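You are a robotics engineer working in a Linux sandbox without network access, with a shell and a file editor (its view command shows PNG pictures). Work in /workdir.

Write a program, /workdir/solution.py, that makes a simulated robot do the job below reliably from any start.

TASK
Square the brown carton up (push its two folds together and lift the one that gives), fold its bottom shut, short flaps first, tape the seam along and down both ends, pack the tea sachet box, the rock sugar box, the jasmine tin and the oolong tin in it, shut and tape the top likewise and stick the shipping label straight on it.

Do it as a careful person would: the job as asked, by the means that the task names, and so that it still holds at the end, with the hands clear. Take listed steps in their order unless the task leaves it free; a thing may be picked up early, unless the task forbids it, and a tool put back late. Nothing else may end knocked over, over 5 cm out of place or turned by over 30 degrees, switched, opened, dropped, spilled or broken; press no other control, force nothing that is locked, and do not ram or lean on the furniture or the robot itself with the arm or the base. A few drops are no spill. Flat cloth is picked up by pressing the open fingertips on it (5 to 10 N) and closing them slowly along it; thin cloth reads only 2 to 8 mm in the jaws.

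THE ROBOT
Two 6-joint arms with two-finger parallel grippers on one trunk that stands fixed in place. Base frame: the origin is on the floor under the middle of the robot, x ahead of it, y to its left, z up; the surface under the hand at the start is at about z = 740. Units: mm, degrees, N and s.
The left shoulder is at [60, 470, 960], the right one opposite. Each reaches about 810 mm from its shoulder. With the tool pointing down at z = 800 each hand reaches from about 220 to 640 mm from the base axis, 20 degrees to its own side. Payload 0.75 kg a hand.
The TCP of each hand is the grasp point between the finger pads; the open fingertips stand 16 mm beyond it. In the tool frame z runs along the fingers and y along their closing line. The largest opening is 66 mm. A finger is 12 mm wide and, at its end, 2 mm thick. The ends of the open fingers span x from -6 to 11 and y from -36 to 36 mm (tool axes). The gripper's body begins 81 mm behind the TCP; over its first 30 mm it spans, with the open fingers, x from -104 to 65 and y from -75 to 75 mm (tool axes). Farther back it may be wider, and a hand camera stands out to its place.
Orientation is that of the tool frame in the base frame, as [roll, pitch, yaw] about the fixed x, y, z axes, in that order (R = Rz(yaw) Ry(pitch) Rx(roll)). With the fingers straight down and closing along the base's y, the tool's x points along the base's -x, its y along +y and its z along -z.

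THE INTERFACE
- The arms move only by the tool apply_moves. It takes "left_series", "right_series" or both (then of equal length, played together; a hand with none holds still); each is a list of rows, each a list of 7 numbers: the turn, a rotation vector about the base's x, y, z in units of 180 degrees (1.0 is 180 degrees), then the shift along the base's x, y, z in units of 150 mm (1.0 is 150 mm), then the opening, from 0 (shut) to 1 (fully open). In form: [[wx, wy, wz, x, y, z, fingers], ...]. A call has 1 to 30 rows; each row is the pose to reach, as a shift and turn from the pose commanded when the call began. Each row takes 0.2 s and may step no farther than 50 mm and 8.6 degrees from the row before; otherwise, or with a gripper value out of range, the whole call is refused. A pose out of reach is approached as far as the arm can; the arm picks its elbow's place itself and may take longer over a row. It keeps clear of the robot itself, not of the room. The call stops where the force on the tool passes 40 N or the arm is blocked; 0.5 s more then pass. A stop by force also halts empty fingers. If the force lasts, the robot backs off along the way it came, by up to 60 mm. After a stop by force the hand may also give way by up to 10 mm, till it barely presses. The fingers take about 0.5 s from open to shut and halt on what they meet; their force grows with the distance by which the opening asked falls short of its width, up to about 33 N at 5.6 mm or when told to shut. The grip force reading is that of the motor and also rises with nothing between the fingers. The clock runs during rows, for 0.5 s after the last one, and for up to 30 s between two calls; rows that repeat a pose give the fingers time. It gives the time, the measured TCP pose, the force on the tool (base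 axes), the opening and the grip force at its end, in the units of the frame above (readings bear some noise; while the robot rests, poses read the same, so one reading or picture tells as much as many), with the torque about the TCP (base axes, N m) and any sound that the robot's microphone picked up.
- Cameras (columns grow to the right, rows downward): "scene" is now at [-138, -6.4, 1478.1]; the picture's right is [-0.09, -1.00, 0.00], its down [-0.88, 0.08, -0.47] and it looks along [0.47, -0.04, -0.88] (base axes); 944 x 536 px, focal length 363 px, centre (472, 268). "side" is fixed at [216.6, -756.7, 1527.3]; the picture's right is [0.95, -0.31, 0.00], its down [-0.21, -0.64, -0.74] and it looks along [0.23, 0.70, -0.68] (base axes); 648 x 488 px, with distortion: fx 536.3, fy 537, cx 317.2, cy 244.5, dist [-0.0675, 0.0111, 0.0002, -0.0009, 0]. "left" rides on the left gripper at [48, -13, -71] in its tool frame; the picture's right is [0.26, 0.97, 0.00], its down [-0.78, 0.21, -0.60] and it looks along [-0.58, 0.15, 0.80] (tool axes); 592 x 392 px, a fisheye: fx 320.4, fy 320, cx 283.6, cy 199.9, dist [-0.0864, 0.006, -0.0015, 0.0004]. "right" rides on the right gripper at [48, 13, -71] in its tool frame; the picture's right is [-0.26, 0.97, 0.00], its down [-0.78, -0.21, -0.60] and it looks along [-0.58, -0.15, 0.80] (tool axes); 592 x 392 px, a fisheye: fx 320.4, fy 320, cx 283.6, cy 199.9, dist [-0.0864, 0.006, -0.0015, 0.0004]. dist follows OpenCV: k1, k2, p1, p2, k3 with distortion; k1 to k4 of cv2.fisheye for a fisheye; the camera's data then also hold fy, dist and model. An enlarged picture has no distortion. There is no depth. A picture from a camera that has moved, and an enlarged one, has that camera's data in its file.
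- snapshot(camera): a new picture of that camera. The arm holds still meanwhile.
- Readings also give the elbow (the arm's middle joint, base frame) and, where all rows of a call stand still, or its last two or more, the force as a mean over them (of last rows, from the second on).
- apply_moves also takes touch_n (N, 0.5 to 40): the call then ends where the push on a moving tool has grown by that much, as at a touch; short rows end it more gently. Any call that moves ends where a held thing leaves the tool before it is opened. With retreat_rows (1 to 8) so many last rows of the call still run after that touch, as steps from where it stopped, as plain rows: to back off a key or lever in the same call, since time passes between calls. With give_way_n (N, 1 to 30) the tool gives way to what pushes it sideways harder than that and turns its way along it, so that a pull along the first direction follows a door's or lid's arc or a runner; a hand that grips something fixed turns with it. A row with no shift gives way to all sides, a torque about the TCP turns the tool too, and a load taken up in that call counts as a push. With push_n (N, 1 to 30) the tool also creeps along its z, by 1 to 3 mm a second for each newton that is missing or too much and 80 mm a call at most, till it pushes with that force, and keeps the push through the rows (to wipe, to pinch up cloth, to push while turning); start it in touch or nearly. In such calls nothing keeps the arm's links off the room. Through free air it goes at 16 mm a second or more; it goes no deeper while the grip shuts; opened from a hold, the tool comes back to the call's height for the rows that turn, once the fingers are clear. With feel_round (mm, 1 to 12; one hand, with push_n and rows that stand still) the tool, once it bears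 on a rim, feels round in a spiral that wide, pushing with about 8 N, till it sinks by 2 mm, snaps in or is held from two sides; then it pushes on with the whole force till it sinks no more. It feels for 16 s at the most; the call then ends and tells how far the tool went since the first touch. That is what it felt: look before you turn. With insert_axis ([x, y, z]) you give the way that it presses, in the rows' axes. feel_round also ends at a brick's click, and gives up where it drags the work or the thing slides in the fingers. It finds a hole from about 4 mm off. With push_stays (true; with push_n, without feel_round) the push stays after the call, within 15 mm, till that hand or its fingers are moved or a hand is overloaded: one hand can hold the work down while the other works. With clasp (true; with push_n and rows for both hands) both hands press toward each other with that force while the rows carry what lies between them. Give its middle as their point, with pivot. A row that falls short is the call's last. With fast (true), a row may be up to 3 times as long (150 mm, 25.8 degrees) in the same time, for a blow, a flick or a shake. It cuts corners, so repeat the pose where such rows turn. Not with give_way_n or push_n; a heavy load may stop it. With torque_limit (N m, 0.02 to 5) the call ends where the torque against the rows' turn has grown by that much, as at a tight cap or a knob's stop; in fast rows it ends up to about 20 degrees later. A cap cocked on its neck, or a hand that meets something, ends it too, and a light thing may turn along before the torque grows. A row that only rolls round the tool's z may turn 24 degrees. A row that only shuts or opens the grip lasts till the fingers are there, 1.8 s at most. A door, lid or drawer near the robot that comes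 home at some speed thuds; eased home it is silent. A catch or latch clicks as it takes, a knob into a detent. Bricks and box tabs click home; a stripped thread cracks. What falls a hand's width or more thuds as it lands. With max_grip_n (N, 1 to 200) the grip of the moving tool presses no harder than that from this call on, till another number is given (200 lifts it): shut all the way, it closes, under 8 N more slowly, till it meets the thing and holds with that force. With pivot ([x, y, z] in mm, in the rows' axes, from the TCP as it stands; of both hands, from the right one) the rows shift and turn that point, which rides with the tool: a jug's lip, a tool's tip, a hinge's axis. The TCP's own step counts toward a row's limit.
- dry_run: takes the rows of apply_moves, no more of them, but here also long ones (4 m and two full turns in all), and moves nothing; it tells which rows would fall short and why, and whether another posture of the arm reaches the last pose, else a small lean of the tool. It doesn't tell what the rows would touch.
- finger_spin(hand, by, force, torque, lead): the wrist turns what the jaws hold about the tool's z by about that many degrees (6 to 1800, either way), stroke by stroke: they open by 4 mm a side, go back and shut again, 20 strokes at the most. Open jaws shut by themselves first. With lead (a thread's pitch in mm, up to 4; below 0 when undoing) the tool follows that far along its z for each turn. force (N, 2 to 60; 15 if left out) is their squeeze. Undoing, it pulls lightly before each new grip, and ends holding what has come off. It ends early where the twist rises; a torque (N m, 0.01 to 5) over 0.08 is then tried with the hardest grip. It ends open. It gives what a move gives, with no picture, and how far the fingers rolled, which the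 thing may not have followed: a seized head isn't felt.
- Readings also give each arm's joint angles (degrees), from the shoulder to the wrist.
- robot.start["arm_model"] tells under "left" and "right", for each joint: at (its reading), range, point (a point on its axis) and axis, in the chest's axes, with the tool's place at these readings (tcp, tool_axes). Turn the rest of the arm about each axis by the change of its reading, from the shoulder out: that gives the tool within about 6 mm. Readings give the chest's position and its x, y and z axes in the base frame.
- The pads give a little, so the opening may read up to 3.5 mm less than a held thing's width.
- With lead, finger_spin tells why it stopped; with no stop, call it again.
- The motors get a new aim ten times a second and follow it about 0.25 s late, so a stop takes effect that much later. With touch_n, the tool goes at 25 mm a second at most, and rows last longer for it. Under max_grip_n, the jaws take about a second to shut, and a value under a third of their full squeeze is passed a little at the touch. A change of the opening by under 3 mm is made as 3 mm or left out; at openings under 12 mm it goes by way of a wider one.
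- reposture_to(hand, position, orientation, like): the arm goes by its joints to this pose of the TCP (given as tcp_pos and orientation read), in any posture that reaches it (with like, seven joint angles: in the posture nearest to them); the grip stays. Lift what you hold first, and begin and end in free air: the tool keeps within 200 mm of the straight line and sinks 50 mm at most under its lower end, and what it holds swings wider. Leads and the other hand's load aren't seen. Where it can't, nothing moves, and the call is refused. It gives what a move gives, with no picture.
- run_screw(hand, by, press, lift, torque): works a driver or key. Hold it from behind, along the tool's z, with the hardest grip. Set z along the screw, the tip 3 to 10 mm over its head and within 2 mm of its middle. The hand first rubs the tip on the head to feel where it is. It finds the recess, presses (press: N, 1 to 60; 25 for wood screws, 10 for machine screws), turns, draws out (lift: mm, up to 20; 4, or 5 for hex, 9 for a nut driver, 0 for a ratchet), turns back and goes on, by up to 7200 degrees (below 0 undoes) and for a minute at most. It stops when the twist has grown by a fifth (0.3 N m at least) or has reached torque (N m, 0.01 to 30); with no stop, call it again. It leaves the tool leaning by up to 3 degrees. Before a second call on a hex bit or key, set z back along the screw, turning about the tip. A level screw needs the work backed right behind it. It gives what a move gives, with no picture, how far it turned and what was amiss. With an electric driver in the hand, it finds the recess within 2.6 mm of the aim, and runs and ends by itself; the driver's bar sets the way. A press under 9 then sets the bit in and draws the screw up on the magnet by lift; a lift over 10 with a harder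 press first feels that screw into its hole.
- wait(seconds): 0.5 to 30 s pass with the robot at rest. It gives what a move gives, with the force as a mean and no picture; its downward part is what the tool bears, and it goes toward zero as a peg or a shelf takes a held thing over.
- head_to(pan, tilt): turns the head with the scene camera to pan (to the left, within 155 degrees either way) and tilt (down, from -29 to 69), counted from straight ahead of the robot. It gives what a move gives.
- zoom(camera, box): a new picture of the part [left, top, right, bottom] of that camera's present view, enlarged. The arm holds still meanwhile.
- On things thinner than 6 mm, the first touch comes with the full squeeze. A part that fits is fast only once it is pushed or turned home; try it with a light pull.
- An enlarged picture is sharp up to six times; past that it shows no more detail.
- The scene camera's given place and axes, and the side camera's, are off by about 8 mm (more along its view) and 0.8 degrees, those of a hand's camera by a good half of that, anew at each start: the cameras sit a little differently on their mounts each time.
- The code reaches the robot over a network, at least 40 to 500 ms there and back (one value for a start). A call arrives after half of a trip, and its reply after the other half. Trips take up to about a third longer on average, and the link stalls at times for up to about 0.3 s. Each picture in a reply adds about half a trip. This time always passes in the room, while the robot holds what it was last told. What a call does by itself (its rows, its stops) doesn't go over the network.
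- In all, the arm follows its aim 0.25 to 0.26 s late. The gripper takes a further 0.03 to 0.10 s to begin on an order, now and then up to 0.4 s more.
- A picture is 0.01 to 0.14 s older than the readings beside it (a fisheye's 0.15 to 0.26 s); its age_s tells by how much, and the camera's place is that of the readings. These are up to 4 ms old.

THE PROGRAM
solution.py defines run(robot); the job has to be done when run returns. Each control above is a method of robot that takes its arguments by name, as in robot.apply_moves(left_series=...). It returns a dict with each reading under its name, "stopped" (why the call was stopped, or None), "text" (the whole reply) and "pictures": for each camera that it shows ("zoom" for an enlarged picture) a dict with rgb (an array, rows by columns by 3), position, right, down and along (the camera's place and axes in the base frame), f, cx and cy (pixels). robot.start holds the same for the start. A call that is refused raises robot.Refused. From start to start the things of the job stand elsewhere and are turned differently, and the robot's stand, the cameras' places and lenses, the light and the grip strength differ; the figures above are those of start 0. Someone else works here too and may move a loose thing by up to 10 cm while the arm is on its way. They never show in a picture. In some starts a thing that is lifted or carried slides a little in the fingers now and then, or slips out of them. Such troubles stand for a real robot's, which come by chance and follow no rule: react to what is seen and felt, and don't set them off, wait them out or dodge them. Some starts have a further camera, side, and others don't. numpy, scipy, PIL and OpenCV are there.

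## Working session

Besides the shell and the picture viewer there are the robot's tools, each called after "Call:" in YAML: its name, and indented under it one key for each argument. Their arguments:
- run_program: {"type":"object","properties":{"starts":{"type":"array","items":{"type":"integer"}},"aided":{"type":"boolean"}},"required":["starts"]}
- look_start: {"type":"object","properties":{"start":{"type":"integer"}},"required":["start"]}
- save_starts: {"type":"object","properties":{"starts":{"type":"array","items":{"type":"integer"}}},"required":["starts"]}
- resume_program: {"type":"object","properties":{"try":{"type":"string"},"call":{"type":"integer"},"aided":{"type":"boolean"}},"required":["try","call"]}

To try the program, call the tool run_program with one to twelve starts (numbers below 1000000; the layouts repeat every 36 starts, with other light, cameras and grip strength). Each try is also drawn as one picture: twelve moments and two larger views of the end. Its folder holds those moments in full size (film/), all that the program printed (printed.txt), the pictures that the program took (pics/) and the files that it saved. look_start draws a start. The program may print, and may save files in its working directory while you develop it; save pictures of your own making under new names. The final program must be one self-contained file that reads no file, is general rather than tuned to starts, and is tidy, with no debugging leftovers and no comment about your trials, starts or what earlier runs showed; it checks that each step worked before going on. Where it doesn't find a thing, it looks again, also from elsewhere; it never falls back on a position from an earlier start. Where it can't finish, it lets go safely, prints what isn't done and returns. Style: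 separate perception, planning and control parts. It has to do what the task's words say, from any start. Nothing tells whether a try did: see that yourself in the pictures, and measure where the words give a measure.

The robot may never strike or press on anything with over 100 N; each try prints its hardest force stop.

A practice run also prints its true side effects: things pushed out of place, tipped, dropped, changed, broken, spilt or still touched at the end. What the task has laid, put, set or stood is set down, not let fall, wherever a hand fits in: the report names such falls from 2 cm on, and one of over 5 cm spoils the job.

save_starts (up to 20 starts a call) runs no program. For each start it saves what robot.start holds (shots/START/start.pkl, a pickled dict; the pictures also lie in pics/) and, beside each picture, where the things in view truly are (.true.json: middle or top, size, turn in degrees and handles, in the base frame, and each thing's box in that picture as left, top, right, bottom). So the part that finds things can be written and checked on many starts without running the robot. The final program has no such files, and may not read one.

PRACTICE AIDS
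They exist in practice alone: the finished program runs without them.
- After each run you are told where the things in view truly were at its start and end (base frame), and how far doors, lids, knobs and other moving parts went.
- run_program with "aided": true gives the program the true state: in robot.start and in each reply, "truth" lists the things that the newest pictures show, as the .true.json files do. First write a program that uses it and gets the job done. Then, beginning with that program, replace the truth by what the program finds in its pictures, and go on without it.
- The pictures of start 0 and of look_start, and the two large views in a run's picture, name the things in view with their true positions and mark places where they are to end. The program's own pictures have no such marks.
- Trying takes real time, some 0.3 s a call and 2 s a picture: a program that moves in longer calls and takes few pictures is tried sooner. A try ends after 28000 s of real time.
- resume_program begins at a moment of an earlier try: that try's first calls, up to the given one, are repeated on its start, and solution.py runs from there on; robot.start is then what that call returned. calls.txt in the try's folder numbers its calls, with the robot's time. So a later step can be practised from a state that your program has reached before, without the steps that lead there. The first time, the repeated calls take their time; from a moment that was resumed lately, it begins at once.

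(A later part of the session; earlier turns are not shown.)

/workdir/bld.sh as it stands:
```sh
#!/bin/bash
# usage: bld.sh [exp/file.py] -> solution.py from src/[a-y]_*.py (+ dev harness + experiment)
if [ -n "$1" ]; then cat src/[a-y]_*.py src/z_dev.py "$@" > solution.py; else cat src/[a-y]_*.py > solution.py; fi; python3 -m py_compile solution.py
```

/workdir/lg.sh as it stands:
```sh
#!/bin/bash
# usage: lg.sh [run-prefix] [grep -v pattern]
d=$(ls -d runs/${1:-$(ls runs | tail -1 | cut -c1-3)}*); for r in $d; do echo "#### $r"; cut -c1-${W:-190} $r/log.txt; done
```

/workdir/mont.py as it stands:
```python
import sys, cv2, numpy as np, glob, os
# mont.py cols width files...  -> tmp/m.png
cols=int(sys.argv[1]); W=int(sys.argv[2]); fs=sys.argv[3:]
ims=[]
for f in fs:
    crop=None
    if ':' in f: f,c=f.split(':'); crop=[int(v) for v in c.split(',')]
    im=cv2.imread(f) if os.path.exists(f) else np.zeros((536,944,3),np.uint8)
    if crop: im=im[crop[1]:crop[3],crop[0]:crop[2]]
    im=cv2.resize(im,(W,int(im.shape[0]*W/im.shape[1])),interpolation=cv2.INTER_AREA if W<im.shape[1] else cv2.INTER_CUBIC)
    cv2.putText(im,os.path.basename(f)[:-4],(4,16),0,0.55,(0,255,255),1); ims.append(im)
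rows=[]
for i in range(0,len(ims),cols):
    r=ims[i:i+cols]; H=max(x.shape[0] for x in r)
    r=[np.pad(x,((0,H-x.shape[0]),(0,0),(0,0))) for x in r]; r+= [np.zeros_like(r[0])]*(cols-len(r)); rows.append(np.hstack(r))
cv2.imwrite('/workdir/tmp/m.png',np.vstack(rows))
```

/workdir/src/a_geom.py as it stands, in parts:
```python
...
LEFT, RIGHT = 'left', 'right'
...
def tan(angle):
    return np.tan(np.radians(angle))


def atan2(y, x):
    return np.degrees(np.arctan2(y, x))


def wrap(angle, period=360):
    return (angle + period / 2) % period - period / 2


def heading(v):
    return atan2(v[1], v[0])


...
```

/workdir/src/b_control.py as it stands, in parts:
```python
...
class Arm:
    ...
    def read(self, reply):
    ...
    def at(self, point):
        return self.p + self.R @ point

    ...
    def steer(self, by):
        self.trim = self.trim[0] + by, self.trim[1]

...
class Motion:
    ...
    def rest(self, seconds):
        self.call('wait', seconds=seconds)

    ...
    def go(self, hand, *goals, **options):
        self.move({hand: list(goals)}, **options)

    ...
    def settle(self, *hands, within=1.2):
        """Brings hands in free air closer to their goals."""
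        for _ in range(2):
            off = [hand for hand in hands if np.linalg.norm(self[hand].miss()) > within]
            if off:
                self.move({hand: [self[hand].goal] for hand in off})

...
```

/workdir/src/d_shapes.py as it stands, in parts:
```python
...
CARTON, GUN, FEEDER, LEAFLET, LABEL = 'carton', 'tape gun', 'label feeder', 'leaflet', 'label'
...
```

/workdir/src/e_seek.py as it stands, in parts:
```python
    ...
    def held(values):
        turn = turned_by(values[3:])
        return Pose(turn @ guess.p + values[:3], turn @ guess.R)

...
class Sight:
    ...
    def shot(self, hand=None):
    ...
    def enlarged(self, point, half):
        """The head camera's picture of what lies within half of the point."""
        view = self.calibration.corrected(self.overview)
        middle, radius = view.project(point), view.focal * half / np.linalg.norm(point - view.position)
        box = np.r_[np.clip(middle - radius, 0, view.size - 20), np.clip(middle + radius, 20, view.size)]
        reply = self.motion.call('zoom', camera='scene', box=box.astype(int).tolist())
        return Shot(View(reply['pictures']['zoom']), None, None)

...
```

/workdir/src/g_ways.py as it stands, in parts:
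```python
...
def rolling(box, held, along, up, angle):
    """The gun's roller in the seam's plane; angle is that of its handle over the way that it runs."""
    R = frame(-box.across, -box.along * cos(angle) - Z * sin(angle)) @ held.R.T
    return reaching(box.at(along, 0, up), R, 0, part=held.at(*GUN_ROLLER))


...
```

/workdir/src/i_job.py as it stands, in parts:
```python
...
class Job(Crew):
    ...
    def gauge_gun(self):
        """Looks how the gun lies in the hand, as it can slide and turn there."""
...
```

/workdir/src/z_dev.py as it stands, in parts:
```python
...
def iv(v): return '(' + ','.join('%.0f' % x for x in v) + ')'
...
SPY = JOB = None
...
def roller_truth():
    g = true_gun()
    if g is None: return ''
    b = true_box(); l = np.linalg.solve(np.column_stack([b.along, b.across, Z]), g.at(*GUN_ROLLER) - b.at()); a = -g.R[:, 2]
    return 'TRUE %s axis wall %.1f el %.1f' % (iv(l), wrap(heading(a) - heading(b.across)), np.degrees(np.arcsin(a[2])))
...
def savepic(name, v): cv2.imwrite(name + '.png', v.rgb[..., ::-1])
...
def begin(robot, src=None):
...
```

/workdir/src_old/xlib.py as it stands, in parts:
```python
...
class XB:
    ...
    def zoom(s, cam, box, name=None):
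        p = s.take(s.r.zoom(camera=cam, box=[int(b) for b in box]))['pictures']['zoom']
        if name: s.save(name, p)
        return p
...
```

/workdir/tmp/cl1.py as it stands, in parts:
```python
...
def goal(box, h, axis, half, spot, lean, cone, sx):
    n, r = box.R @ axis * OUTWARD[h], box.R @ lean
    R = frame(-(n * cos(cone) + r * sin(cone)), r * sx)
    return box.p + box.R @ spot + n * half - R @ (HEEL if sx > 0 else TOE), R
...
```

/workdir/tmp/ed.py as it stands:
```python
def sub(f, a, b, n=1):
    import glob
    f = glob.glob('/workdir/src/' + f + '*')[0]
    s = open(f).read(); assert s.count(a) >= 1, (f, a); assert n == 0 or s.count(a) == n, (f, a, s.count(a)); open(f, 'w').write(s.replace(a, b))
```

```bash
cd /workdir && cat src/z_dev.py src/d_shapes.py && ls exp | tail -20 && cat exp/m2.py
```

```text
# ---------------------------------------------------------------- dev harness
import sys, pickle, glob, json, os, time, traceback
np.set_printoptions(precision=1, suppress=True, linewidth=200)
def iv(v): return '(' + ','.join('%.0f' % x for x in v) + ')'
class Spy:
    """wraps the robot: counts calls, keeps the truth"""
    def __init__(s, robot, n=0):
        s.r = robot; s.start = robot.start; s.Refused = robot.Refused; s.n = n; s.last = robot.start; s.truth = {}; s.fresh = set(); s.tf = (0, np.zeros(3)); s.note(robot.start)
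    def note(s, r):
        if 'truth' in r:
            s.fresh = {t['name'] for t in r['truth']}; s.truth.update({t['name']: t for t in r['truth']})
    def __getattr__(s, name):
        def f(**kw):
            try: r = getattr(s.r, name)(**kw)
            except s.Refused as e: print('   !! [%d] REFUSED %s %s' % (s.n, name, str(e)[:200])); raise
            s.n += 1; s.last = r; s.note(r)
            for l in r.get('text', '').split('\n'):
                if l.strip() and not 'joints allow' in l and not l.startswith(('heard: rip' * ('roll' not in VERB) or 'time_s', 'time_s', 'left_', 'right_', 'chest', 'head pan', 'stopped in', 'truth', 'stops so far')) and name in ('apply_moves', 'wait'): print('   !! [%d]' % s.n, l[:200]) if l != 'heard: rip' else print('~', end='')
            if r.get('stopped'): print('   !! [%d] STOP' % s.n, str(r['stopped'])[:110])
            return r
        return f
SPY = JOB = None
def angs():
    return ' '.join(sorted(''.join(w[0] for w in n.split()[2:]).upper() + ':%.0f' % t['now'] for n, t in SPY.truth.items() if 'now' in t and n in SPY.fresh and 'carton' in n))
def tf(p): return rot(Z, SPY.tf[0]) @ vec(*p) + SPY.tf[1]
TRUE = {GUN: 'red tape gun', FEEDER: 'shipping label', CARTON: 'brown carton'}
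def versus(name, thing):
    t = SPY.truth.get(TRUE.get(name, name))
    if not t or TRUE.get(name, name) not in SPY.fresh: return angs() if name == CARTON else ''
    c, yaw = tf(t['centre']), t['yaw'] + SPY.tf[0]
    if isinstance(thing, Box):
        l = np.linalg.solve(np.column_stack([thing.along, thing.across, Z]), c - thing.at()); return 'err%s y%.1f %s' % (iv((l[0], l[1] - 76.75 * np.sign(l[1]))), wrap(yaw - thing.yaw, 180), angs())
    if isinstance(thing, Tube): return 'err%s y%.1f %s' % (iv(c[:2] - thing[:2]), wrap(yaw + 90 - thing.yaw), angs()[:14] if not is_flat(thing) else '')
    return 'err%s y%.0f t%d' % (iv((c - thing.p)[:2 if name == FEEDER else 3]), 0 if 'tin' in name else wrap(yaw - heading(thing.R[:, 0]), 90), t['tilt'])
def short(thing): return iv(thing) if isinstance(thing, (Box, Tube)) else iv(thing.p) + ('TIP' if abs(thing.R[2, 2]) < .9 else '')
LASTFIT = [None]
_sound = sound
def sound(found, length):
    LASTFIT[0] = found; return _sound(found, length)
def fitq(): f = LASTFIT[0]; return '%.2f/%d' % (f.share, f.length) if f else '-'
VERB = set()
def wrapm(cls, name, after):
    old = getattr(cls, name)
    def new(self, *a, **k):
        r = old(self, *a, **k); after(self, r, *a, **k); return r
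    new.__name__ = name; setattr(cls, name, new)
def _note(self, r, name, pictures, *a):
    v = versus(name, self.world[name]) if r else ''
    big = r and name != CARTON and v and max(abs(float(x)) for x in v[4:v.index(')')].split(',')) > 4
    if not r or big or name == CARTON or 'see' in VERB: print('  [%d] see %s %s %s n%d %s' % (SPY.n, name[:9], short(self.world[name]) if r else 'NONE', fitq(), len(pictures), v))
wrapm(Crew, 'note', _note)
def rep(m, tag='', hands=HANDS):
    if tag in ('roll', 'swing_gun'):
        k = m[RIGHT]; b = JOB.world[CARTON]; A = np.array([b.along, b.across, Z])
        return print('  [%d] %s at%s miss%s ff%.0f F%s w%.1f %s' % (SPY.n, tag[:4], iv(b._replace(skew=0).local(k.at(k.goal.point))), iv(A @ k.miss(k.goal.point)), np.linalg.norm(k.goal.force), iv(A @ k.force), k.opening, roller_truth()))
    print('  [%d] %s' % (SPY.n, tag) + ''.join(' | %s p%s miss%s r%.0f F%s w%.1f' % (h[0], iv(k.at(TIP)), iv(k.miss(k.goal.point)), np.linalg.norm(turn_of(k.goal.R @ k.R.T)), iv(k.force), k.opening) for h in hands for k in [m[h]]))
def _move(self, r, ways, *a, **k):
    f = sys._getframe(2); names = []
    while f: names.append(f.f_code.co_name); f = f.f_back
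    mine = [n for n in names if hasattr(Job, n)]
    if mine and mine[0] in VERB: rep(self, mine[0], list(ways))
wrapm(Motion, 'move', _move)
def true_gun():
    k = JOB.motion[RIGHT]; t = SPY.truth.get('red tape gun')
    if not t or 'red tape gun' not in SPY.fresh or RIGHT not in JOB.held: return None
    c = tf(t['centre']); d = unit(tf(t['handles'][0]) - c); R0 = k.R @ JOB.held[RIGHT][1].R
    def res(v):
        R = turned_by(v) @ R0; x = R[:, 0]
        return np.r_[(R @ unit(vec(-93.5, -17.8, 0)) - d) * 57 / 0.5, (np.degrees(np.arccos(R[2, 2])) - t['tilt']) / 0.35, wrap(heading(x) - t['yaw'] - SPY.tf[0]) * np.hypot(x[0], x[1]) / 0.35, v / 8]
    return Pose(c, turned_by(optimize.least_squares(res, np.zeros(3)).x) @ R0)
def true_box():
    b = JOB.world[CARTON]; t = SPY.truth['brown carton']; w = [v['now'] for n, v in SPY.truth.items() if n.endswith(('left wall', 'right wall')) and n in SPY.fresh]
    yaw = b.yaw + wrap(t['yaw'] + SPY.tf[0] - b.yaw, 180); b = b._replace(yaw=yaw, skew=w[0] - 90 if w else b.skew); c = tf(t['centre'])
    c = c - b.across * 76.75 * np.sign((c - b.at()) @ b.across); return b._replace(x=c[0], y=c[1])
def roller_truth():
    g = true_gun()
    if g is None: return ''
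    b = true_box(); l = np.linalg.solve(np.column_stack([b.along, b.across, Z]), g.at(*GUN_ROLLER) - b.at()); a = -g.R[:, 2]
    return 'TRUE %s axis wall %.1f el %.1f' % (iv(l), wrap(heading(a) - heading(b.across)), np.degrees(np.arcsin(a[2])))
def _gauge(self, held):
    k = self.motion[RIGHT]; g = true_gun(); o = ''
    if g: o = 'true roller err%s turn%s' % (iv(k.R.T @ (g.at(*GUN_ROLLER) - k.at(held.at(*GUN_ROLLER)))), iv(k.R.T @ turn_of(g.R @ (k.R @ held.R).T)))
    print('  [%d] gauge p%s turn%s %s %s' % (SPY.n, iv(held.p - GUN_HELD.p), iv(turn_of(held.R @ GUN_HELD.R.T)), fitq(), o))
wrapm(Job, 'gauge_gun', _gauge)
_tape_shown = tape_shown
def tape_shown(picture, box, end):
    r = _tape_shown(picture, box, end); a = np.arange(-62, 63, 2)
    st = [(end * 113.5, up) for up in range(-90, 0, 2)] if end else [(x, 0) for x in range(-110, 111, 2)]
    v, = picture.sample(vec(*[[box.at(s, y, u) for y in a] for s, u in st]), 'tape'); t = v > np.median(v[:, np.abs(a) > 36], axis=1, keepdims=True) + 0.07; ok = t.sum(1) > 14
    print('  [%d] tape end %d: %s length %d, across %s' % (SPY.n, end, r, 2 * ok.sum(), iv([a[row].mean() for row in t[ok][::max(ok.sum() // 3, 1)]]))); savepic('tape%d_%d' % (SPY.n, end), picture.view); return r
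def _survey(self, r):
    P = [(vec(*(t[:2] if n == CARTON else t.p[:2])), vec(*SPY.truth[TRUE.get(n, n)]['centre'][:2])) for n, t in self.world.items() if TRUE.get(n, n) in SPY.truth and n != LEAFLET]
    if len(P) > 3:
        A, B = map(np.array, zip(*P)); a, b = A - A.mean(0), B - B.mean(0); th = atan2(np.sum(b[:, 0] * a[:, 1] - b[:, 1] * a[:, 0]), np.sum(a * b))
        SPY.tf = th, flat(A.mean(0) - rot(Z, th)[:2, :2] @ B.mean(0))
    c = self.sight.calibration; c.shots, c.marks, c.pairs = [], [], []
wrapm(Crew, 'survey', _survey)
_withdraw = Job.withdraw
def withdraw(self):
    e = sys.exc_info()[1]
    if e: print('  [%d] TROUBLE %s @ %s' % (SPY.n, str(e)[:100], ' '.join('%s:%d' % (f.name, f.lineno) for f in traceback.extract_tb(e.__traceback__) if hasattr(Job, f.name)))); rep(self.motion)
    _withdraw(self)
Job.withdraw = withdraw
def savepic(name, v): cv2.imwrite(name + '.png', v.rgb[..., ::-1])
class _Pk(pickle.Pickler):
    def persistent_id(s, o):
        if isinstance(o, Spy): return ('spy',)
        if isinstance(o, type) and globals().get(o.__name__) is o and o.__module__ == __name__: return ('cls', o.__name__)
    def reducer_override(s, o):
        c = type(o)
        if globals().get(c.__name__) is c and c.__module__ == __name__ and not isinstance(o, Spy):
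            if isinstance(o, tuple): return c, tuple(o)
            if isinstance(o, dict): return c, (dict(o), o.table)
            return object.__new__, (c,), o.__dict__
        return NotImplemented
class _Up(pickle.Unpickler):
    def persistent_load(s, i): return SPY if i[0] == 'spy' else globals()[i[1]]
def keep(index):
    _Pk(open('ck%d.pkl' % SPY.n, 'wb')).dump((JOB, index, SPY.truth, SPY.tf))
def begin(robot, src=None):
    global SPY, JOB
    sys.stdout = open('log.txt', 'w', buffering=1); SPY = Spy(robot, src[1] if src else 0); index = 0
    if src:
        fs = glob.glob('/workdir/runs/%03d_%s/ck%d.pkl' % (src[0], src[2] if len(src) > 2 else '*', src[1]))
        JOB, index, truth, SPY.tf = _Up(open(fs[0], 'rb')).load(); truth.update(SPY.truth); SPY.truth = truth
        c = JOB.world.get(CARTON)
        if isinstance(c, Box) and c.skew > 100: JOB.world[CARTON] = c._replace(skew=0, rim=c.skew)
    else: JOB = Job(SPY)
    return index
def play(robot, src=None, last=99, verb='', tries=4):
    VERB.update(verb.split()); first = begin(robot, src)
    for index, (name, step) in list(enumerate(JOB.steps()))[first:last + 1]:
        t0 = time.process_time()
        try: JOB.persist(step, tries)
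        except Trouble as e: print('GAVE UP', name, e); return False
        except Exception: traceback.print_exc(file=sys.stdout); return False
        keep(index + 1); print('== %d %s done, ck %d, t %.0f cpu %.0f' % (index, name, SPY.n, SPY.last.get('time_s', 0), time.process_time() - t0))
    return True


# ======================================================================================
# Perception: the shapes of the things
# ======================================================================================

CARTON, GUN, FEEDER, LEAFLET, LABEL = 'carton', 'tape gun', 'label feeder', 'leaflet', 'label'
Kind = namedtuple('Kind', 'half paint round')
TEA, SUGAR, JASMINE, OOLONG = 'tea sachet box', 'rock sugar box', 'jasmine tin', 'oolong tin'
GOODS = {TEA: Kind(vec(55, 27.5, 21), 'purple', False), SUGAR: Kind(vec(47.5, 25, 18), 'yellow', False),
         JASMINE: Kind(vec(27.5, 27.5, 21), 'green', True), OOLONG: Kind(vec(27.5, 27.5, 21), 'red', True)}

# The tape gun lies on its side, with x toward its nose and z up.
GUN_HEIGHT = 29.0
GUN_ROLLER, GUN_NOSE = vec(141.5, -50.5, 0), vec(141.5, -50.5, -GUN_HEIGHT)
GUN_PARTS = [block((-14, -42.5, -24), (91, 62.5, 24), 'orange', round=True),
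             block((-150.5, -27.5, -14.5), (-24, -8.5, 14.5), 'red'),
             block((129.5, -62.5, -26), (153.5, -38.5, 26), round=True)]

# The feeder's x is the way that its label points, away from the end that stands out.
LABEL_HALF, LABEL_HEIGHT = vec(57, 38, 0.3), 75.0
FEEDER_PARTS = [block((-24, -59, 0), (84, 59, 73), 'dark'),
                Block(Z * LABEL_HEIGHT, np.eye(3), LABEL_HALF, 'white')]

LONG, SHORT, WALL, FLAP, BOARD = 223.5, 153.5, 101.0, 75.0, 3.5
ON_FLAPS, UPRIGHT = TABLE + 177, TABLE + 104  # the height of the long flaps' creases
FLOOR = TABLE + 8
FLAT = 1.0  # how far the flat carton is opened

TABLE_TOP = block((100, -900, 600), (1100, 900, TABLE + 2 * BOARD))
STAND = [block((-400, -700, TABLE + 25), (PLATFORM_EDGE, 700, PLATFORM_TOP)),
         *[block(shoulder(hand) - vec(85, 85, 130), shoulder(hand) + vec(85, 85, 50), round=True) for hand in HANDS]]


def placed(pose, parts):
    return [pose.place(part) for part in parts]


def lying(x, y, yaw, z=TABLE):
    return Pose(vec(x, y, z), rot(Z, yaw))


def attitudes(kind):
    """The ways in which one of the goods can lie, the upright one first."""
    return [np.eye(3), rot(X, 90)] + ([] if kind.round else [rot(Y, 90)])


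def resting(kind, attitude, x, y, yaw, floor=TABLE):
    return Block(vec(x, y, floor + np.abs(attitude[2]) @ kind.half), rot(Z, yaw) @ attitude, *kind)


def panel(start, end, middle, half):
    """A board from start to end that reaches to both sides along middle."""
    return Block((start + end) / 2, frame(np.cross(end - start, middle), end - start),
                 vec(np.linalg.norm(end - start) / 2, half, BOARD / 2), 'card')


class Tube(namedtuple('Tube', 'x y yaw opened')):
    """The carton lying on a long wall with its flaps out. Flat, it reaches out to the right of that wall."""

    @property
    def left(self):
        return toward(self.yaw + 90)

    def at(self, left, up=0):
        return vec(self.x, self.y, TABLE + up) + self.left * left

    def folds(self):
        return {LEFT: self.at(110), RIGHT: self.at(-110 - 150 * cos(self.opened), 150 * sin(self.opened))}

    def pose(self):
        """Its middle, with x to the left, y up and z from the bottom flaps to the top ones."""
        return Pose(self.at(-75 * cos(self.opened), BOARD + 75 * sin(self.opened)), frame(toward(self.yaw), self.left))

    def blocks(self):
        lean = -self.left * cos(self.opened) + Z * sin(self.opened)
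        corners = [self.at(110, BOARD), self.at(-110, BOARD)]
        corners += [corners[1] + 150 * lean, corners[0] + 150 * lean]
        parts = []
        for a, b in zip(corners, corners[1:] + corners[:1]):
            inset, out = 2 * unit(b - a), np.cross(toward(self.yaw), unit(b - a)) * BOARD / 2
            parts.append(panel(a + inset + out, b - inset + out, toward(self.yaw), WALL / 2 + FLAP))
        return parts


def is_flat(thing):
    return isinstance(thing, Tube) and thing.opened == FLAT


class Box(namedtuple('Box', 'x y yaw left right far near skew rim', defaults=(0, 0, 0, 0, 0, ON_FLAPS))):
    """The standing carton: its middle, its seam's heading, how far each upper flap is folded in,
    how far its corners are out of square, and its height."""

    @property
    def along(self):
        return toward(self.yaw)

    @property
    def across(self):
        return toward(self.yaw - 90 + self.skew)

    @property
    def flaps(self):
        return vec(*self[3:7])

    def at(self, along=0, across=0, up=0):
        """A point reckoned from the middle of the shut top: toward the left end, toward the far side, and up."""
        return vec(self.x, self.y, self.rim + 2 + up) + self.along * along + self.across * across

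    def local(self, point):
        return np.array([self.along, self.across, Z]) @ (point - self.at())

    def on_long_flap(self, hand, angle, reach, off=0, along=0):
        """A point off the outer face of the long flap on a hand's side (the far one is the left hand's)."""
        out = SHORT / 2 - reach * sin(angle) + off * cos(angle)
        return self.at(along, OUTWARD[hand] * out, reach * cos(angle) + off * sin(angle) - 2)

    def folded(self, left, right, far, near):
        return self._replace(left=left, right=right, far=far, near=near)

    def creases(self):
        """For each flap, the middle of its crease and the axis that it folds in about."""
        return [(self.at(LONG / 2, 0, -6), self.across), (self.at(-LONG / 2, 0, -6), -self.across),
                (self.at(0, SHORT / 2, -2), -self.along), (self.at(0, -SHORT / 2, -2), self.along)]

    def blocks(self):
        """The four walls, then their flaps."""
        walls, flaps = [], []
        for (crease, side), width, angle in zip(self.creases(), (SHORT, SHORT, LONG, LONG), self.flaps):
            walls.append(panel(at_height(crease, TABLE), crease, side, (width + BOARD) / 2))
            flaps.append(panel(crease, crease + FLAP * rot(side, angle) @ Z, side, (width - BOARD) / 2 - 1))
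        return walls + flaps
h1.py
h2.py
h3.py
h4.py
h5.py
h6.py
h7.py
i1.py
i2.py
i3.py
i4.py
i5.py
j1.py
j2.py
k1.py
lib1.py
lib2.py
lib3.py
m1.py
m2.py
def trial(self, box, psi, a, F, g):
    m = self.motion; b = box._replace(skew=psi - 2.1, x=box.x + box.across[0] * a, y=box.y + box.across[1] * a); k = m[RIGHT]
    H = self.held[RIGHT][1]
    m.go(RIGHT, rolling(b, H, -140, -58, g)); m.settle(RIGHT, within=2); m.sounds.clear(); s = -122
    for up in (-58, -58, -45, -30, -15):
        m.go(RIGHT, rolling(b, H, s, up, g)._replace(force=b.along * F), step=6, free=False)
        miss = k.miss(k.goal.point); k.steer(0.7 * (miss - b.along * (miss @ b.along))); s -= 0.8 * miss @ b.along
        if up in (-45, -15) or m.sounds: print('[%d] psi %d a %d F %.1f g%d up %d missn %.0f Fn %.0f w%.1f %s' % (SPY.n, psi, a, F, g, up, miss @ b.along, k.force @ b.along, k.opening, roller_truth()), m.sounds)
        if m.sounds: break
    if 'rip' not in m.sounds:
        m.go(RIGHT, rolling(b, H, -140, -20, g)); return False
    for s, up in ((-150, -20), (-170, 20), (-190, 60), (-200, 110)):
        m.go(RIGHT, rolling(b, H, s, up, g - 10), step=10, free=False)
    print('   pulled', m.sounds, m[RIGHT].opening); m.go(RIGHT, rolling(b, H, -155, -55, g)); self.gauge_gun(); return True
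def run(robot):
    begin(robot, (85, 355, 'start27')); self = JOB; box = JOB.world[CARTON]._replace(skew=0)
    for psi in (6, 3, 0):
        if trial(self, box, psi, 0, 8, 165): break
    for F in (2, 4, 6, 8):
        if trial(self, box, 0, -48, F, 165): break
    for F in (3, 4.5, 6):
        if trial(self, box, 0, 48, F, 140): break
    self.motion.go(RIGHT, rolling(box, self.held[RIGHT][1], -200, 30, 120, )); savepic('r', self.sight.shot(RIGHT).view); savepic('s', self.sight.enlarged(box.at(), 200).view)
```

```bash
cd /workdir && ls runs/085_start27 runs/086_start27 | head -40; ls shots/27/pics; cat > exp/m3.py <<'EOF'
def poke(self, box, F, g, dip, up=-58):
    m = self.motion; b = box._replace(skew=-2.1); k = m[RIGHT]
    H = self.held[RIGHT][1]
    m.go(RIGHT, rolling(b, H, -137, up, g)); m.settle(RIGHT, within=2); m.sounds.clear(); s = -124
    m.go(RIGHT, rolling(b, H, s, up, g), step=4, free=False)
    for n in range(2):
        m.go(RIGHT, rolling(b, H, s, up, g)._replace(force=(b.along - Z * tan(dip)) * F), step=6, free=False)
        miss = k.miss(k.goal.point); s -= 0.8 * miss @ b.along
    m.rest(1)
    print('[%d] poke F %.1f g%d miss %s Fn %.0f Fz %.0f w%.1f %s' % (SPY.n, F, g, iv((miss @ b.along, miss[2])), k.force @ b.along, k.force[2], k.opening, roller_truth()), m.sounds)
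    m.go(RIGHT, rolling(b, H, s, up, g), step=6, free=False)
    m.go(RIGHT, rolling(b, H, -137, up + 5, g), rolling(b, H, -140, up + 35, g), step=6, free=False)
    print('    away', m.sounds, roller_truth())
    return 'rip' in m.sounds
def run(robot):
    begin(robot, (85, 355, 'start27')); self = JOB; box = JOB.world[CARTON]._replace(skew=0)
    for F in (2, 4, 6, 8, 11):
        if poke(self, box, F, 140, 28): break
    savepic('r', self.sight.shot(RIGHT).view); savepic('s', self.sight.enlarged(box.at(), 200).view)
EOF
./bld.sh exp/m3.py
```

```text
runs/085_start27:
calls.txt
ck355.pkl
film
film.png
log.txt
pics
printed.txt
r.png
solution.py

runs/086_start27:
calls.txt
film
film.png
log.txt
pics
printed.txt
r.png
s.png
solution.py
000_left.json
000_left.png
000_left.true.json
000_right.json
000_right.png
000_right.true.json
000_scene.json
000_scene.png
000_scene.true.json
000_side.json
000_side.png
000_side.true.json
```

Call:
resume_program:
  try: "085_start27"
  call: 355
  aided: true

```text
start 27: the program ran to its end; ended at 867 s after 43 calls; force stops 0; side effects: parcel back bottom is still touched; parcel front bottom is still touched; parcel gun is still touched; picture: runs/087_start27/film.png
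truly, at the start (base frame, mm): brown carton middle [375.0, 35.0, 742.0], turned -89.0 degrees; tea sachet box middle [420.0, 408.0, 761.0], turned 91.0 degrees; brown carton inside top [330.0, 34.0, 818.0], turned -89.0 degrees; rock sugar box middle [558.0, 378.0, 758.0], turned -176.0 degrees; jasmine tin middle [532.0, 218.0, 761.0], turned -118.0 degrees; oolong tin middle [421.0, 253.0, 761.0], turned -61.0 degrees; shipping label middle [642.0, -268.0, 815.0], turned -106.0 degrees; brown carton front bottom flap middle [286.0, 34.0, 742.0], turned to 0.0 degrees (shut 90.0, open 0.0); brown carton left bottom flap middle [289.0, 69.0, 748.0], turned to 0.0 degrees (shut 90.0, open 0.0); brown carton back bottom flap middle [288.0, -116.0, 751.0], turned to 0.0 degrees (shut 90.0, open 0.0); brown carton left wall middle [374.0, 70.0, 748.0], turned to 2.0 degrees (shut 90.0, open 0.0); brown carton back wall middle [377.0, -115.0, 751.0], turned to 178.0 degrees (shut 90.0, open 0.0); brown carton front top flap middle [464.0, 36.0, 742.0], turned to 0.0 degrees (shut 90.0, open 0.0); brown carton left top flap middle [459.0, 71.0, 748.0], turned to 0.0 degrees (shut 90.0, open 0.0); brown carton back top flap middle [466.0, -114.0, 751.0], turned to 0.0 degrees (shut 90.0, open 0.0)
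truly, at the end (base frame, mm): brown carton middle [286.0, -75.0, 866.0], turned -41.0 degrees; tea sachet box middle [420.0, 408.0, 761.0], turned 91.0 degrees; brown carton inside top [337.0, -17.0, 911.0], turned -41.0 degrees; rock sugar box middle [558.0, 378.0, 758.0], turned -176.0 degrees; jasmine tin middle [532.0, 218.0, 761.0], turned -118.0 degrees; oolong tin middle [457.0, 279.0, 761.0], turned -56.0 degrees; shipping label middle [642.0, -268.0, 815.0], turned -106.0 degrees; brown carton left bottom flap middle [282.0, 29.0, 912.0], turned to 91.6 degrees (shut 90.0, open 0.0); brown carton left wall middle [254.0, 55.0, 866.0], turned to 87.9 degrees (shut 90.0, open 0.0); red tape gun middle [556.0, -209.0, 945.0], turned 134.0 degrees; brown carton front bottom flap middle [311.0, -46.0, 917.0], turned to 90.4 degrees (shut 90.0, open 0.0); brown carton back bottom flap middle [366.0, 9.0, 917.0], turned to 90.4 degrees (shut 90.0, open 0.0); brown carton back wall middle [391.0, 38.0, 866.0], turned to 92.1 degrees (shut 90.0, open 0.0); brown carton left top flap middle [254.0, 55.0, 781.0], turned to 0.0 degrees (shut 90.0, open 0.0); brown carton right bottom flap middle [395.0, -66.0, 912.0], turned to 91.9 degrees (shut 90.0, open 0.0); brown carton front top flap middle [287.0, -74.0, 778.0], turned to 2.3 degrees (shut 90.0, open 0.0)
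truly, parts that move: brown carton front bottom flap turns from 90 (shut) to 0 (open) degrees: 0 at the start, 0 to 90.4 on the way, 90.4 at the end; brown carton left bottom flap turns from 90 (shut) to 0 (open) degrees: 0 at the start, 0 to 91.6 on the way, 91.6 at the end; brown carton back bottom flap turns from 90 (shut) to 0 (open) degrees: 0 at the start, 0 to 90.4 on the way, 90.4 at the end; brown carton left wall turns from 90 (shut) to 0 (open) degrees: 2 at the start, 2 to 87.9 on the way, 87.9 at the end; brown carton back wall turns from 90 (shut) to 0 (open) degrees: 178 at the start, 92.1 to 178 on the way, 92.1 at the end; brown carton front top flap turns from 90 (shut) to 0 (open) degrees: 0 at the start, 0 to 2.7 on the way, 2.3 at the end; brown carton left top flap turns from 90 (shut) to 0 (open) degrees: 0 at the start, 0 to 0 on the way, 0 at the end; brown carton back top flap turns from 90 (shut) to 0 (open) degrees: 0 at the start, 0 to 0 on the way, 0 at the end
```

```bash
cd /workdir && ./lg.sh
```

```text
#### runs/087_start27
[362] poke F 2.0 g140 miss (-0,7) Fn -2 Fz -7 w21.8 TRUE (-125,4,-64) axis wall 0.1 el -0.0 []
    away [] TRUE (-143,4,-27) axis wall -0.0 el 0.0
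[370] poke F 4.0 g140 miss (-2,10) Fn -6 Fz -6 w22.3 TRUE (-125,2,-75) axis wall 0.0 el -1.0 []
    away [] TRUE (-144,4,-33) axis wall -0.0 el 0.0
[377] poke F 6.0 g140 miss (-4,12) Fn -7 Fz -4 w22.8 TRUE (-125,2,-83) axis wall 0.0 el -1.0 []
    away [] TRUE (-148,7,-40) axis wall -0.8 el -0.0
[384] poke F 8.0 g140 miss (-10,17) Fn -7 Fz -6 w24.1 TRUE (-125,3,-102) axis wall 1.1 el 0.0 []
    away [] TRUE (-159,6,-56) axis wall 0.2 el 1.0
[393] poke F 11.0 g140 miss (-15,22) Fn -6 Fz -7 w25.7 TRUE (-123,-5,-119) axis wall 1.7 el -1.0 []
    away [] TRUE (-161,8,-55) axis wall -1.7 el 1.0
```

```bash
cd /workdir && cat > exp/m4.py <<'EOF'
def trial(self, box, F, g, ups=(-58, -58, -45, -30, -15)):
    m = self.motion; b = box._replace(skew=-2.1); k = m[RIGHT]
    H = self.held[RIGHT][1]
    m.go(RIGHT, rolling(b, H, -140, ups[0], g)); m.settle(RIGHT, within=2); m.sounds.clear(); s = -124
    for up in ups:
        m.go(RIGHT, rolling(b, H, s, up, g)._replace(force=b.along * F), step=6, free=False)
        miss = k.miss(k.goal.point); k.steer(0.7 * (miss - b.along * (miss @ b.along))); s -= 0.8 * miss @ b.along
        if up in (ups[2], ups[-1]) or m.sounds: print('[%d] F %.1f g%d up %d missn %.0f Fn %.0f w%.1f %s' % (SPY.n, F, g, up, miss @ b.along, k.force @ b.along, k.opening, roller_truth()), m.sounds)
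        if m.sounds: break
    if 'rip' not in m.sounds:
        m.go(RIGHT, rolling(b, H, -140, -20, g)); return False
    for s, up in ((-150, -20), (-170, 20), (-190, 60), (-200, 110)):
        m.go(RIGHT, rolling(b, H, s, up, g - 10), step=10, free=False)
    print('   pulled', m.sounds, m[RIGHT].opening); savepic('side%d' % SPY.n, self.sight.shot('side').view) if 0 else 0
    m.go(RIGHT, rolling(b, H, -155, -55, g)); self.gauge_gun(); return True
def run(robot):
    begin(robot, (85, 355, 'start27')); self = JOB; box = JOB.world[CARTON]._replace(skew=0)
    for F in (0.5, 1.5, 2.5, 3.5, 4.5, 6, 8):
        if trial(self, box, F, 165): break
    for F in (2.5, 4.5, 6, 8):
        if trial(self, box, F, 165): break
    r = SPY.zoom(camera='side', box=[250, 150, 450, 300]); cv2.imwrite('s.png', r['pictures']['zoom']['rgb'][..., ::-1])
EOF
./bld.sh exp/m4.py
```

```text
(no output)
```

Call:
resume_program:
  try: "085_start27"
  call: 355
  aided: true

```text
start 27: the program ran to its end; ended at 874 s after 53 calls; force stops 0; side effects: parcel back bottom is still touched; parcel front bottom is still touched; parcel gun is still touched; parcel gun does not stay where it was left; picture: runs/088_start27/film.png
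truly, at the start (base frame, mm): brown carton middle [375.0, 35.0, 742.0], turned -89.0 degrees; tea sachet box middle [420.0, 408.0, 761.0], turned 91.0 degrees; brown carton inside top [330.0, 34.0, 818.0], turned -89.0 degrees; rock sugar box middle [558.0, 378.0, 758.0], turned -176.0 degrees; jasmine tin middle [532.0, 218.0, 761.0], turned -118.0 degrees; oolong tin middle [421.0, 253.0, 761.0], turned -61.0 degrees; shipping label middle [642.0, -268.0, 815.0], turned -106.0 degrees; brown carton front bottom flap middle [286.0, 34.0, 742.0], turned to 0.0 degrees (shut 90.0, open 0.0); brown carton left bottom flap middle [289.0, 69.0, 748.0], turned to 0.0 degrees (shut 90.0, open 0.0); brown carton back bottom flap middle [288.0, -116.0, 751.0], turned to 0.0 degrees (shut 90.0, open 0.0); brown carton left wall middle [374.0, 70.0, 748.0], turned to 2.0 degrees (shut 90.0, open 0.0); brown carton back wall middle [377.0, -115.0, 751.0], turned to 178.0 degrees (shut 90.0, open 0.0); brown carton front top flap middle [464.0, 36.0, 742.0], turned to 0.0 degrees (shut 90.0, open 0.0); brown carton left top flap middle [459.0, 71.0, 748.0], turned to 0.0 degrees (shut 90.0, open 0.0); brown carton back top flap middle [466.0, -114.0, 751.0], turned to 0.0 degrees (shut 90.0, open 0.0)
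truly, at the end (base frame, mm): brown carton middle [286.0, -75.0, 866.0], turned -41.0 degrees; tea sachet box middle [420.0, 408.0, 761.0], turned 91.0 degrees; brown carton inside top [337.0, -17.0, 911.0], turned -41.0 degrees; rock sugar box middle [558.0, 378.0, 758.0], turned -176.0 degrees; jasmine tin middle [532.0, 218.0, 761.0], turned -118.0 degrees; oolong tin middle [457.0, 279.0, 761.0], turned -56.0 degrees; shipping label middle [642.0, -268.0, 815.0], turned -106.0 degrees; brown carton left bottom flap middle [282.0, 29.0, 912.0], turned to 91.6 degrees (shut 90.0, open 0.0); brown carton left wall middle [254.0, 55.0, 866.0], turned to 87.9 degrees (shut 90.0, open 0.0); red tape gun middle [574.0, -218.0, 858.0], turned 137.0 degrees; brown carton front bottom flap middle [311.0, -46.0, 917.0], turned to 90.4 degrees (shut 90.0, open 0.0); brown carton back bottom flap middle [366.0, 9.0, 917.0], turned to 90.4 degrees (shut 90.0, open 0.0); label feeder middle [667.0, -275.0, 777.0], turned -106.0 degrees; brown carton back wall middle [391.0, 38.0, 866.0], turned to 92.1 degrees (shut 90.0, open 0.0); brown carton left top flap middle [254.0, 55.0, 781.0], turned to 0.0 degrees (shut 90.0, open 0.0); brown carton right bottom flap middle [395.0, -66.0, 912.0], turned to 91.9 degrees (shut 90.0, open 0.0)
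truly, parts that move: brown carton front bottom flap turns from 90 (shut) to 0 (open) degrees: 0 at the start, 0 to 90.4 on the way, 90.4 at the end; brown carton left bottom flap turns from 90 (shut) to 0 (open) degrees: 0 at the start, 0 to 91.6 on the way, 91.6 at the end; brown carton back bottom flap turns from 90 (shut) to 0 (open) degrees: 0 at the start, 0 to 90.4 on the way, 90.4 at the end; brown carton left wall turns from 90 (shut) to 0 (open) degrees: 2 at the start, 2 to 87.9 on the way, 87.9 at the end; brown carton back wall turns from 90 (shut) to 0 (open) degrees: 178 at the start, 92.1 to 178 on the way, 92.1 at the end; brown carton front top flap turns from 90 (shut) to 0 (open) degrees: 0 at the start, 0 to 2.7 on the way, 2.3 at the end; brown carton left top flap turns from 90 (shut) to 0 (open) degrees: 0 at the start, 0 to 0 on the way, 0 at the end; brown carton back top flap turns from 90 (shut) to 0 (open) degrees: 0 at the start, 0 to 0 on the way, 0 at the end
```

```bash
cd /workdir && ./lg.sh
```

```text
#### runs/088_start27
[361] F 0.5 g165 up -45 missn -0 Fn -2 w21.8 TRUE (-125,3,-46) axis wall 0.1 el 0.0 []
[363] F 0.5 g165 up -15 missn 1 Fn -3 w21.8 TRUE (-127,5,-18) axis wall 0.1 el 0.0 []
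[368] F 1.5 g165 up -45 missn -0 Fn -5 w21.8 TRUE (-125,2,-49) axis wall 0.2 el -0.0 []
[370] F 1.5 g165 up -15 missn -0 Fn -3 w21.8 TRUE (-125,4,-18) axis wall -0.3 el -1.0 []
[376] F 2.5 g165 up -45 missn 0 Fn -6 w21.8 TRUE (-125,7,-50) axis wall -0.3 el -1.0 []
[377] F 2.5 g165 up -30 missn -0 Fn -7 w21.9 TRUE (-125,4,-34) axis wall -0.1 el -1.0 ['rip']
   !! [380] heard: snap
   pulled ['rip', 'snap'] 21.9
  [385] gauge p(6,-0,7) turn(-1,-7,0) 0.68/740 true roller err(-1,-1,2) turn(-0,-1,-1)
[391] F 2.5 g165 up -45 missn -0 Fn -5 w21.9 TRUE (-125,6,-49) axis wall 0.1 el 0.0 []
[393] F 2.5 g165 up -15 missn 0 Fn -5 w21.9 TRUE (-125,6,-18) axis wall 0.2 el -0.0 []
[398] F 4.5 g165 up -45 missn -1 Fn -7 w22.3 TRUE (-125,6,-55) axis wall 0.2 el -0.0 []
[399] F 4.5 g165 up -30 missn -1 Fn -8 w22.4 TRUE (-125,6,-41) axis wall 0.2 el -0.0 ['rip']
   !! [402] heard: snap
   pulled ['rip', 'snap'] 22.4
  [407] gauge p(5,-2,7) turn(0,-7,-2) 0.70/760 true roller err(-0,-2,0) turn(-1,-1,-1)
```

```bash
cd /workdir && python3 - <<'EOF'
exec(open('tmp/ed.py').read())
sub('z', """return 'TRUE %s axis wall %.1f el %.1f' % (iv(l), wrap(heading(a) - heading(b.across)), np.degrees(np.arcsin(a[2])))""",
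 """return 'TRUE %s g%.0f ax %.0f,%.0f' % (iv(l), atan2(-g.R[2, 0], -g.R[:, 0] @ b.along) % 360, wrap(heading(a) - heading(b.across)), np.degrees(np.arcsin(a[2])))""")
s=open('exp/m4.py').read()
s=s[:s.index('def run')]+'''def run(robot):
    begin(robot, (85, 355, 'start27')); self = JOB; box = JOB.world[CARTON]._replace(skew=0)
    for g in (156, 150, 144, 138):
        for F in (2.5, 4, 5.5):
            if trial(self, box, F, g, (-62, -62, -48, -32, -15)): break
            self.gauge_gun()
'''
open('exp/m5.py','w').write(s)
EOF
./bld.sh exp/m5.py
```

```text
(no output)
```

Call:
resume_program:
  try: "085_start27"
  call: 355
  aided: true

```text
start 27: the program ran to its end; ended at 935 s after 116 calls; force stops 0; side effects: parcel back bottom is still touched; parcel front bottom is still touched; parcel gun is still touched; parcel gun does not stay where it was left; picture: runs/089_start27/film.png
truly, at the start (base frame, mm): brown carton middle [375.0, 35.0, 742.0], turned -89.0 degrees; tea sachet box middle [420.0, 408.0, 761.0], turned 91.0 degrees; brown carton inside top [330.0, 34.0, 818.0], turned -89.0 degrees; rock sugar box middle [558.0, 378.0, 758.0], turned -176.0 degrees; jasmine tin middle [532.0, 218.0, 761.0], turned -118.0 degrees; oolong tin middle [421.0, 253.0, 761.0], turned -61.0 degrees; shipping label middle [642.0, -268.0, 815.0], turned -106.0 degrees; brown carton front bottom flap middle [286.0, 34.0, 742.0], turned to 0.0 degrees (shut 90.0, open 0.0); brown carton left bottom flap middle [289.0, 69.0, 748.0], turned to 0.0 degrees (shut 90.0, open 0.0); brown carton back bottom flap middle [288.0, -116.0, 751.0], turned to 0.0 degrees (shut 90.0, open 0.0); brown carton left wall middle [374.0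, 70.0, 748.0], turned to 2.0 degrees (shut 90.0, open 0.0); brown carton back wall middle [377.0, -115.0, 751.0], turned to 178.0 degrees (shut 90.0, open 0.0); brown carton front top flap middle [464.0, 36.0, 742.0], turned to 0.0 degrees (shut 90.0, open 0.0); brown carton left top flap middle [459.0, 71.0, 748.0], turned to 0.0 degrees (shut 90.0, open 0.0); brown carton back top flap middle [466.0, -114.0, 751.0], turned to 0.0 degrees (shut 90.0, open 0.0)
truly, at the end (base frame, mm): brown carton middle [286.0, -75.0, 866.0], turned -41.0 degrees; tea sachet box middle [420.0, 408.0, 761.0], turned 91.0 degrees; brown carton inside top [337.0, -17.0, 911.0], turned -41.0 degrees; rock sugar box middle [558.0, 378.0, 758.0], turned -176.0 degrees; jasmine tin middle [532.0, 218.0, 761.0], turned -118.0 degrees; oolong tin middle [457.0, 279.0, 761.0], turned -56.0 degrees; shipping label middle [642.0, -268.0, 815.0], turned -106.0 degrees; brown carton left bottom flap middle [282.0, 29.0, 912.0], turned to 91.6 degrees (shut 90.0, open 0.0); brown carton left wall middle [254.0, 55.0, 866.0], turned to 87.9 degrees (shut 90.0, open 0.0); red tape gun middle [561.0, -208.0, 933.0], turned 137.0 degrees; brown carton front bottom flap middle [311.0, -46.0, 917.0], turned to 90.4 degrees (shut 90.0, open 0.0); brown carton back bottom flap middle [366.0, 9.0, 917.0], turned to 90.4 degrees (shut 90.0, open 0.0); brown carton back wall middle [391.0, 38.0, 866.0], turned to 92.1 degrees (shut 90.0, open 0.0); brown carton left top flap middle [254.0, 55.0, 781.0], turned to 0.0 degrees (shut 90.0, open 0.0); brown carton right bottom flap middle [395.0, -66.0, 912.0], turned to 91.9 degrees (shut 90.0, open 0.0); brown carton front top flap middle [287.0, -74.0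, 778.0], turned to 2.1 degrees (shut 90.0, open 0.0)
truly, parts that move: brown carton front bottom flap turns from 90 (shut) to 0 (open) degrees: 0 at the start, 0 to 90.4 on the way, 90.4 at the end; brown carton left bottom flap turns from 90 (shut) to 0 (open) degrees: 0 at the start, 0 to 91.6 on the way, 91.6 at the end; brown carton back bottom flap turns from 90 (shut) to 0 (open) degrees: 0 at the start, 0 to 90.4 on the way, 90.4 at the end; brown carton left wall turns from 90 (shut) to 0 (open) degrees: 2 at the start, 2 to 87.9 on the way, 87.9 at the end; brown carton back wall turns from 90 (shut) to 0 (open) degrees: 178 at the start, 92.1 to 178 on the way, 92.1 at the end; brown carton front top flap turns from 90 (shut) to 0 (open) degrees: 0 at the start, 0 to 2.7 on the way, 2.1 at the end; brown carton left top flap turns from 90 (shut) to 0 (open) degrees: 0 at the start, 0 to 0 on the way, 0 at the end; brown carton back top flap turns from 90 (shut) to 0 (open) degrees: 0 at the start, 0 to 0 on the way, 0 at the end
```

```bash
cd /workdir && ./lg.sh | grep -v gauge
```

```text
#### runs/089_start27
[361] F 2.5 g156 up -48 missn -1 Fn -4 w21.9 TRUE (-125,5,-53) g154 ax -1,-0 []
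[363] F 2.5 g156 up -15 missn 0 Fn -4 w22.1 TRUE (-125,6,-21) g154 ax -1,-0 []
[371] F 4.0 g156 up -48 missn -1 Fn -7 w22.3 TRUE (-125,5,-56) g154 ax 0,-0 []
[373] F 4.0 g156 up -15 missn -1 Fn -5 w23.1 TRUE (-124,6,-32) g151 ax 0,-0 []
[381] F 5.5 g156 up -48 missn -3 Fn -7 w24.0 TRUE (-125,2,-66) g151 ax 2,1 []
[383] F 5.5 g156 up -15 missn -2 Fn -7 w24.8 TRUE (-126,-0,-39) g147 ax 3,1 ['rip']
   !! [386] heard: snap
   pulled ['rip', 'snap'] 25.0
[396] F 2.5 g150 up -48 missn -1 Fn -5 w24.8 TRUE (-125,10,-68) g143 ax 0,3 []
[398] F 2.5 g150 up -15 missn -0 Fn -3 w24.8 TRUE (-125,10,-34) g143 ax 0,3 []
[408] F 4.0 g150 up -48 missn -1 Fn -7 w25.0 TRUE (-125,11,-68) g143 ax 0,4 []
[410] F 4.0 g150 up -15 missn -1 Fn -7 w25.3 TRUE (-125,10,-38) g142 ax 0,4 ['rip']
   !! [413] heard: snap
   pulled ['rip', 'snap'] 25.3
[424] F 2.5 g144 up -48 missn -0 Fn -5 w25.3 TRUE (-125,8,-62) g139 ax 2,4 []
[426] F 2.5 g144 up -15 missn 0 Fn -2 w25.3 TRUE (-125,7,-27) g139 ax 3,4 []
[436] F 4.0 g144 up -48 missn -0 Fn -6 w25.2 TRUE (-125,6,-58) g140 ax 2,5 []
[437] F 4.0 g144 up -32 missn -0 Fn -5 w25.3 TRUE (-125,5,-44) g139 ax 2,4 ['rip']
   !! [440] heard: snap
   pulled ['rip', 'snap'] 25.2
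[451] F 2.5 g138 up -48 missn -0 Fn -5 w25.0 TRUE (-126,4,-54) g135 ax 2,4 []
[453] F 2.5 g138 up -15 missn 0 Fn -3 w25.2 TRUE (-125,6,-20) g135 ax 2,4 []
[462] F 4.0 g138 up -48 missn -4 Fn -6 w25.8 TRUE (-125,-3,-62) g134 ax 4,2 []
[463] F 4.0 g138 up -32 missn -4 Fn -5 w26.4 TRUE (-126,-3,-51) g132 ax 4,2 ['rip']
   !! [466] heard: snap
   pulled ['rip', 'snap'] 24.8
```

```bash
cd /workdir && ls runs/089_start27/film runs/089_start27/pics | head -30; python3 mont.py 2 640 runs/088_start27/s.png runs/086_start27/r.png
```

```text
runs/089_start27/film:
00_815s.png
01_815s.png
02_858s.png
03_858s.png
04_858s.png
05_858s.png
06_904s.png
07_904s.png
08_904s.png
09_904s.png
10_935s.png
11_935s.png

runs/089_start27/pics:
407_zoom.json
407_zoom.png
418_right.json
418_right.png
419_zoom.json
419_zoom.png
428_right.json
428_right.png
429_zoom.json
429_zoom.png
442_right.json
442_right.png
443_zoom.json
443_zoom.png
454_right.json
```

View /workdir/tmp/m.png

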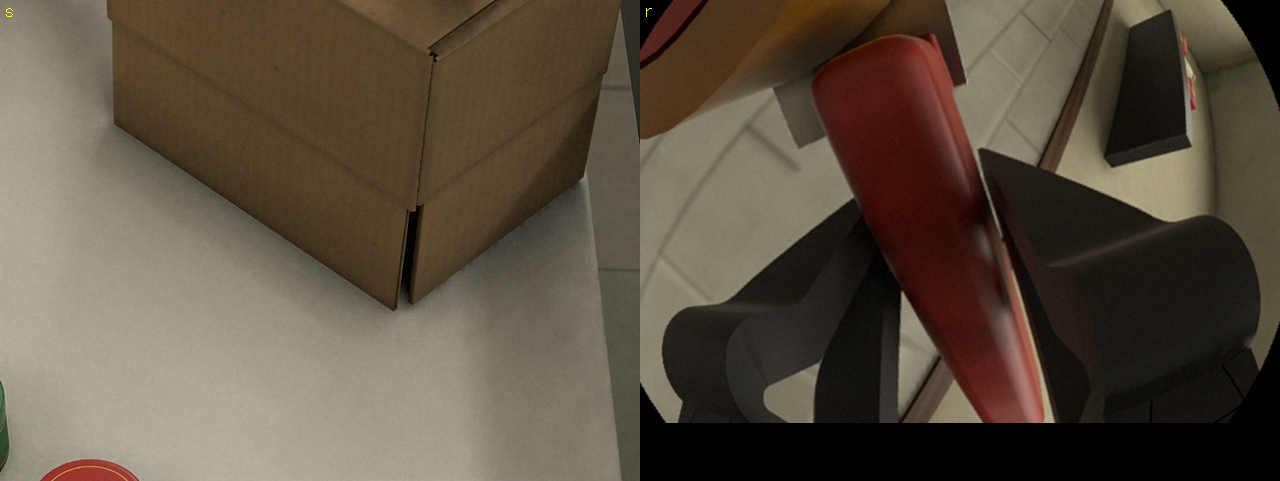

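```bash
cd /workdir && python3 -c "
from PIL import Image
a=Image.open('runs/089_start27/film.png'); print(a.size); b=Image.open('runs/089_start27/film/11_935s.png'); print(b.size)"; ls runs/089_start27/pics | tail -4; python3 mont.py 2 700 runs/089_start27/film/11_935s.png $(ls runs/089_start27/pics/*zoom.png | tail -1)
```

```text
(1280, 1000)
(640, 400)
524_right.json
524_right.png
525_zoom.json
525_zoom.png
```

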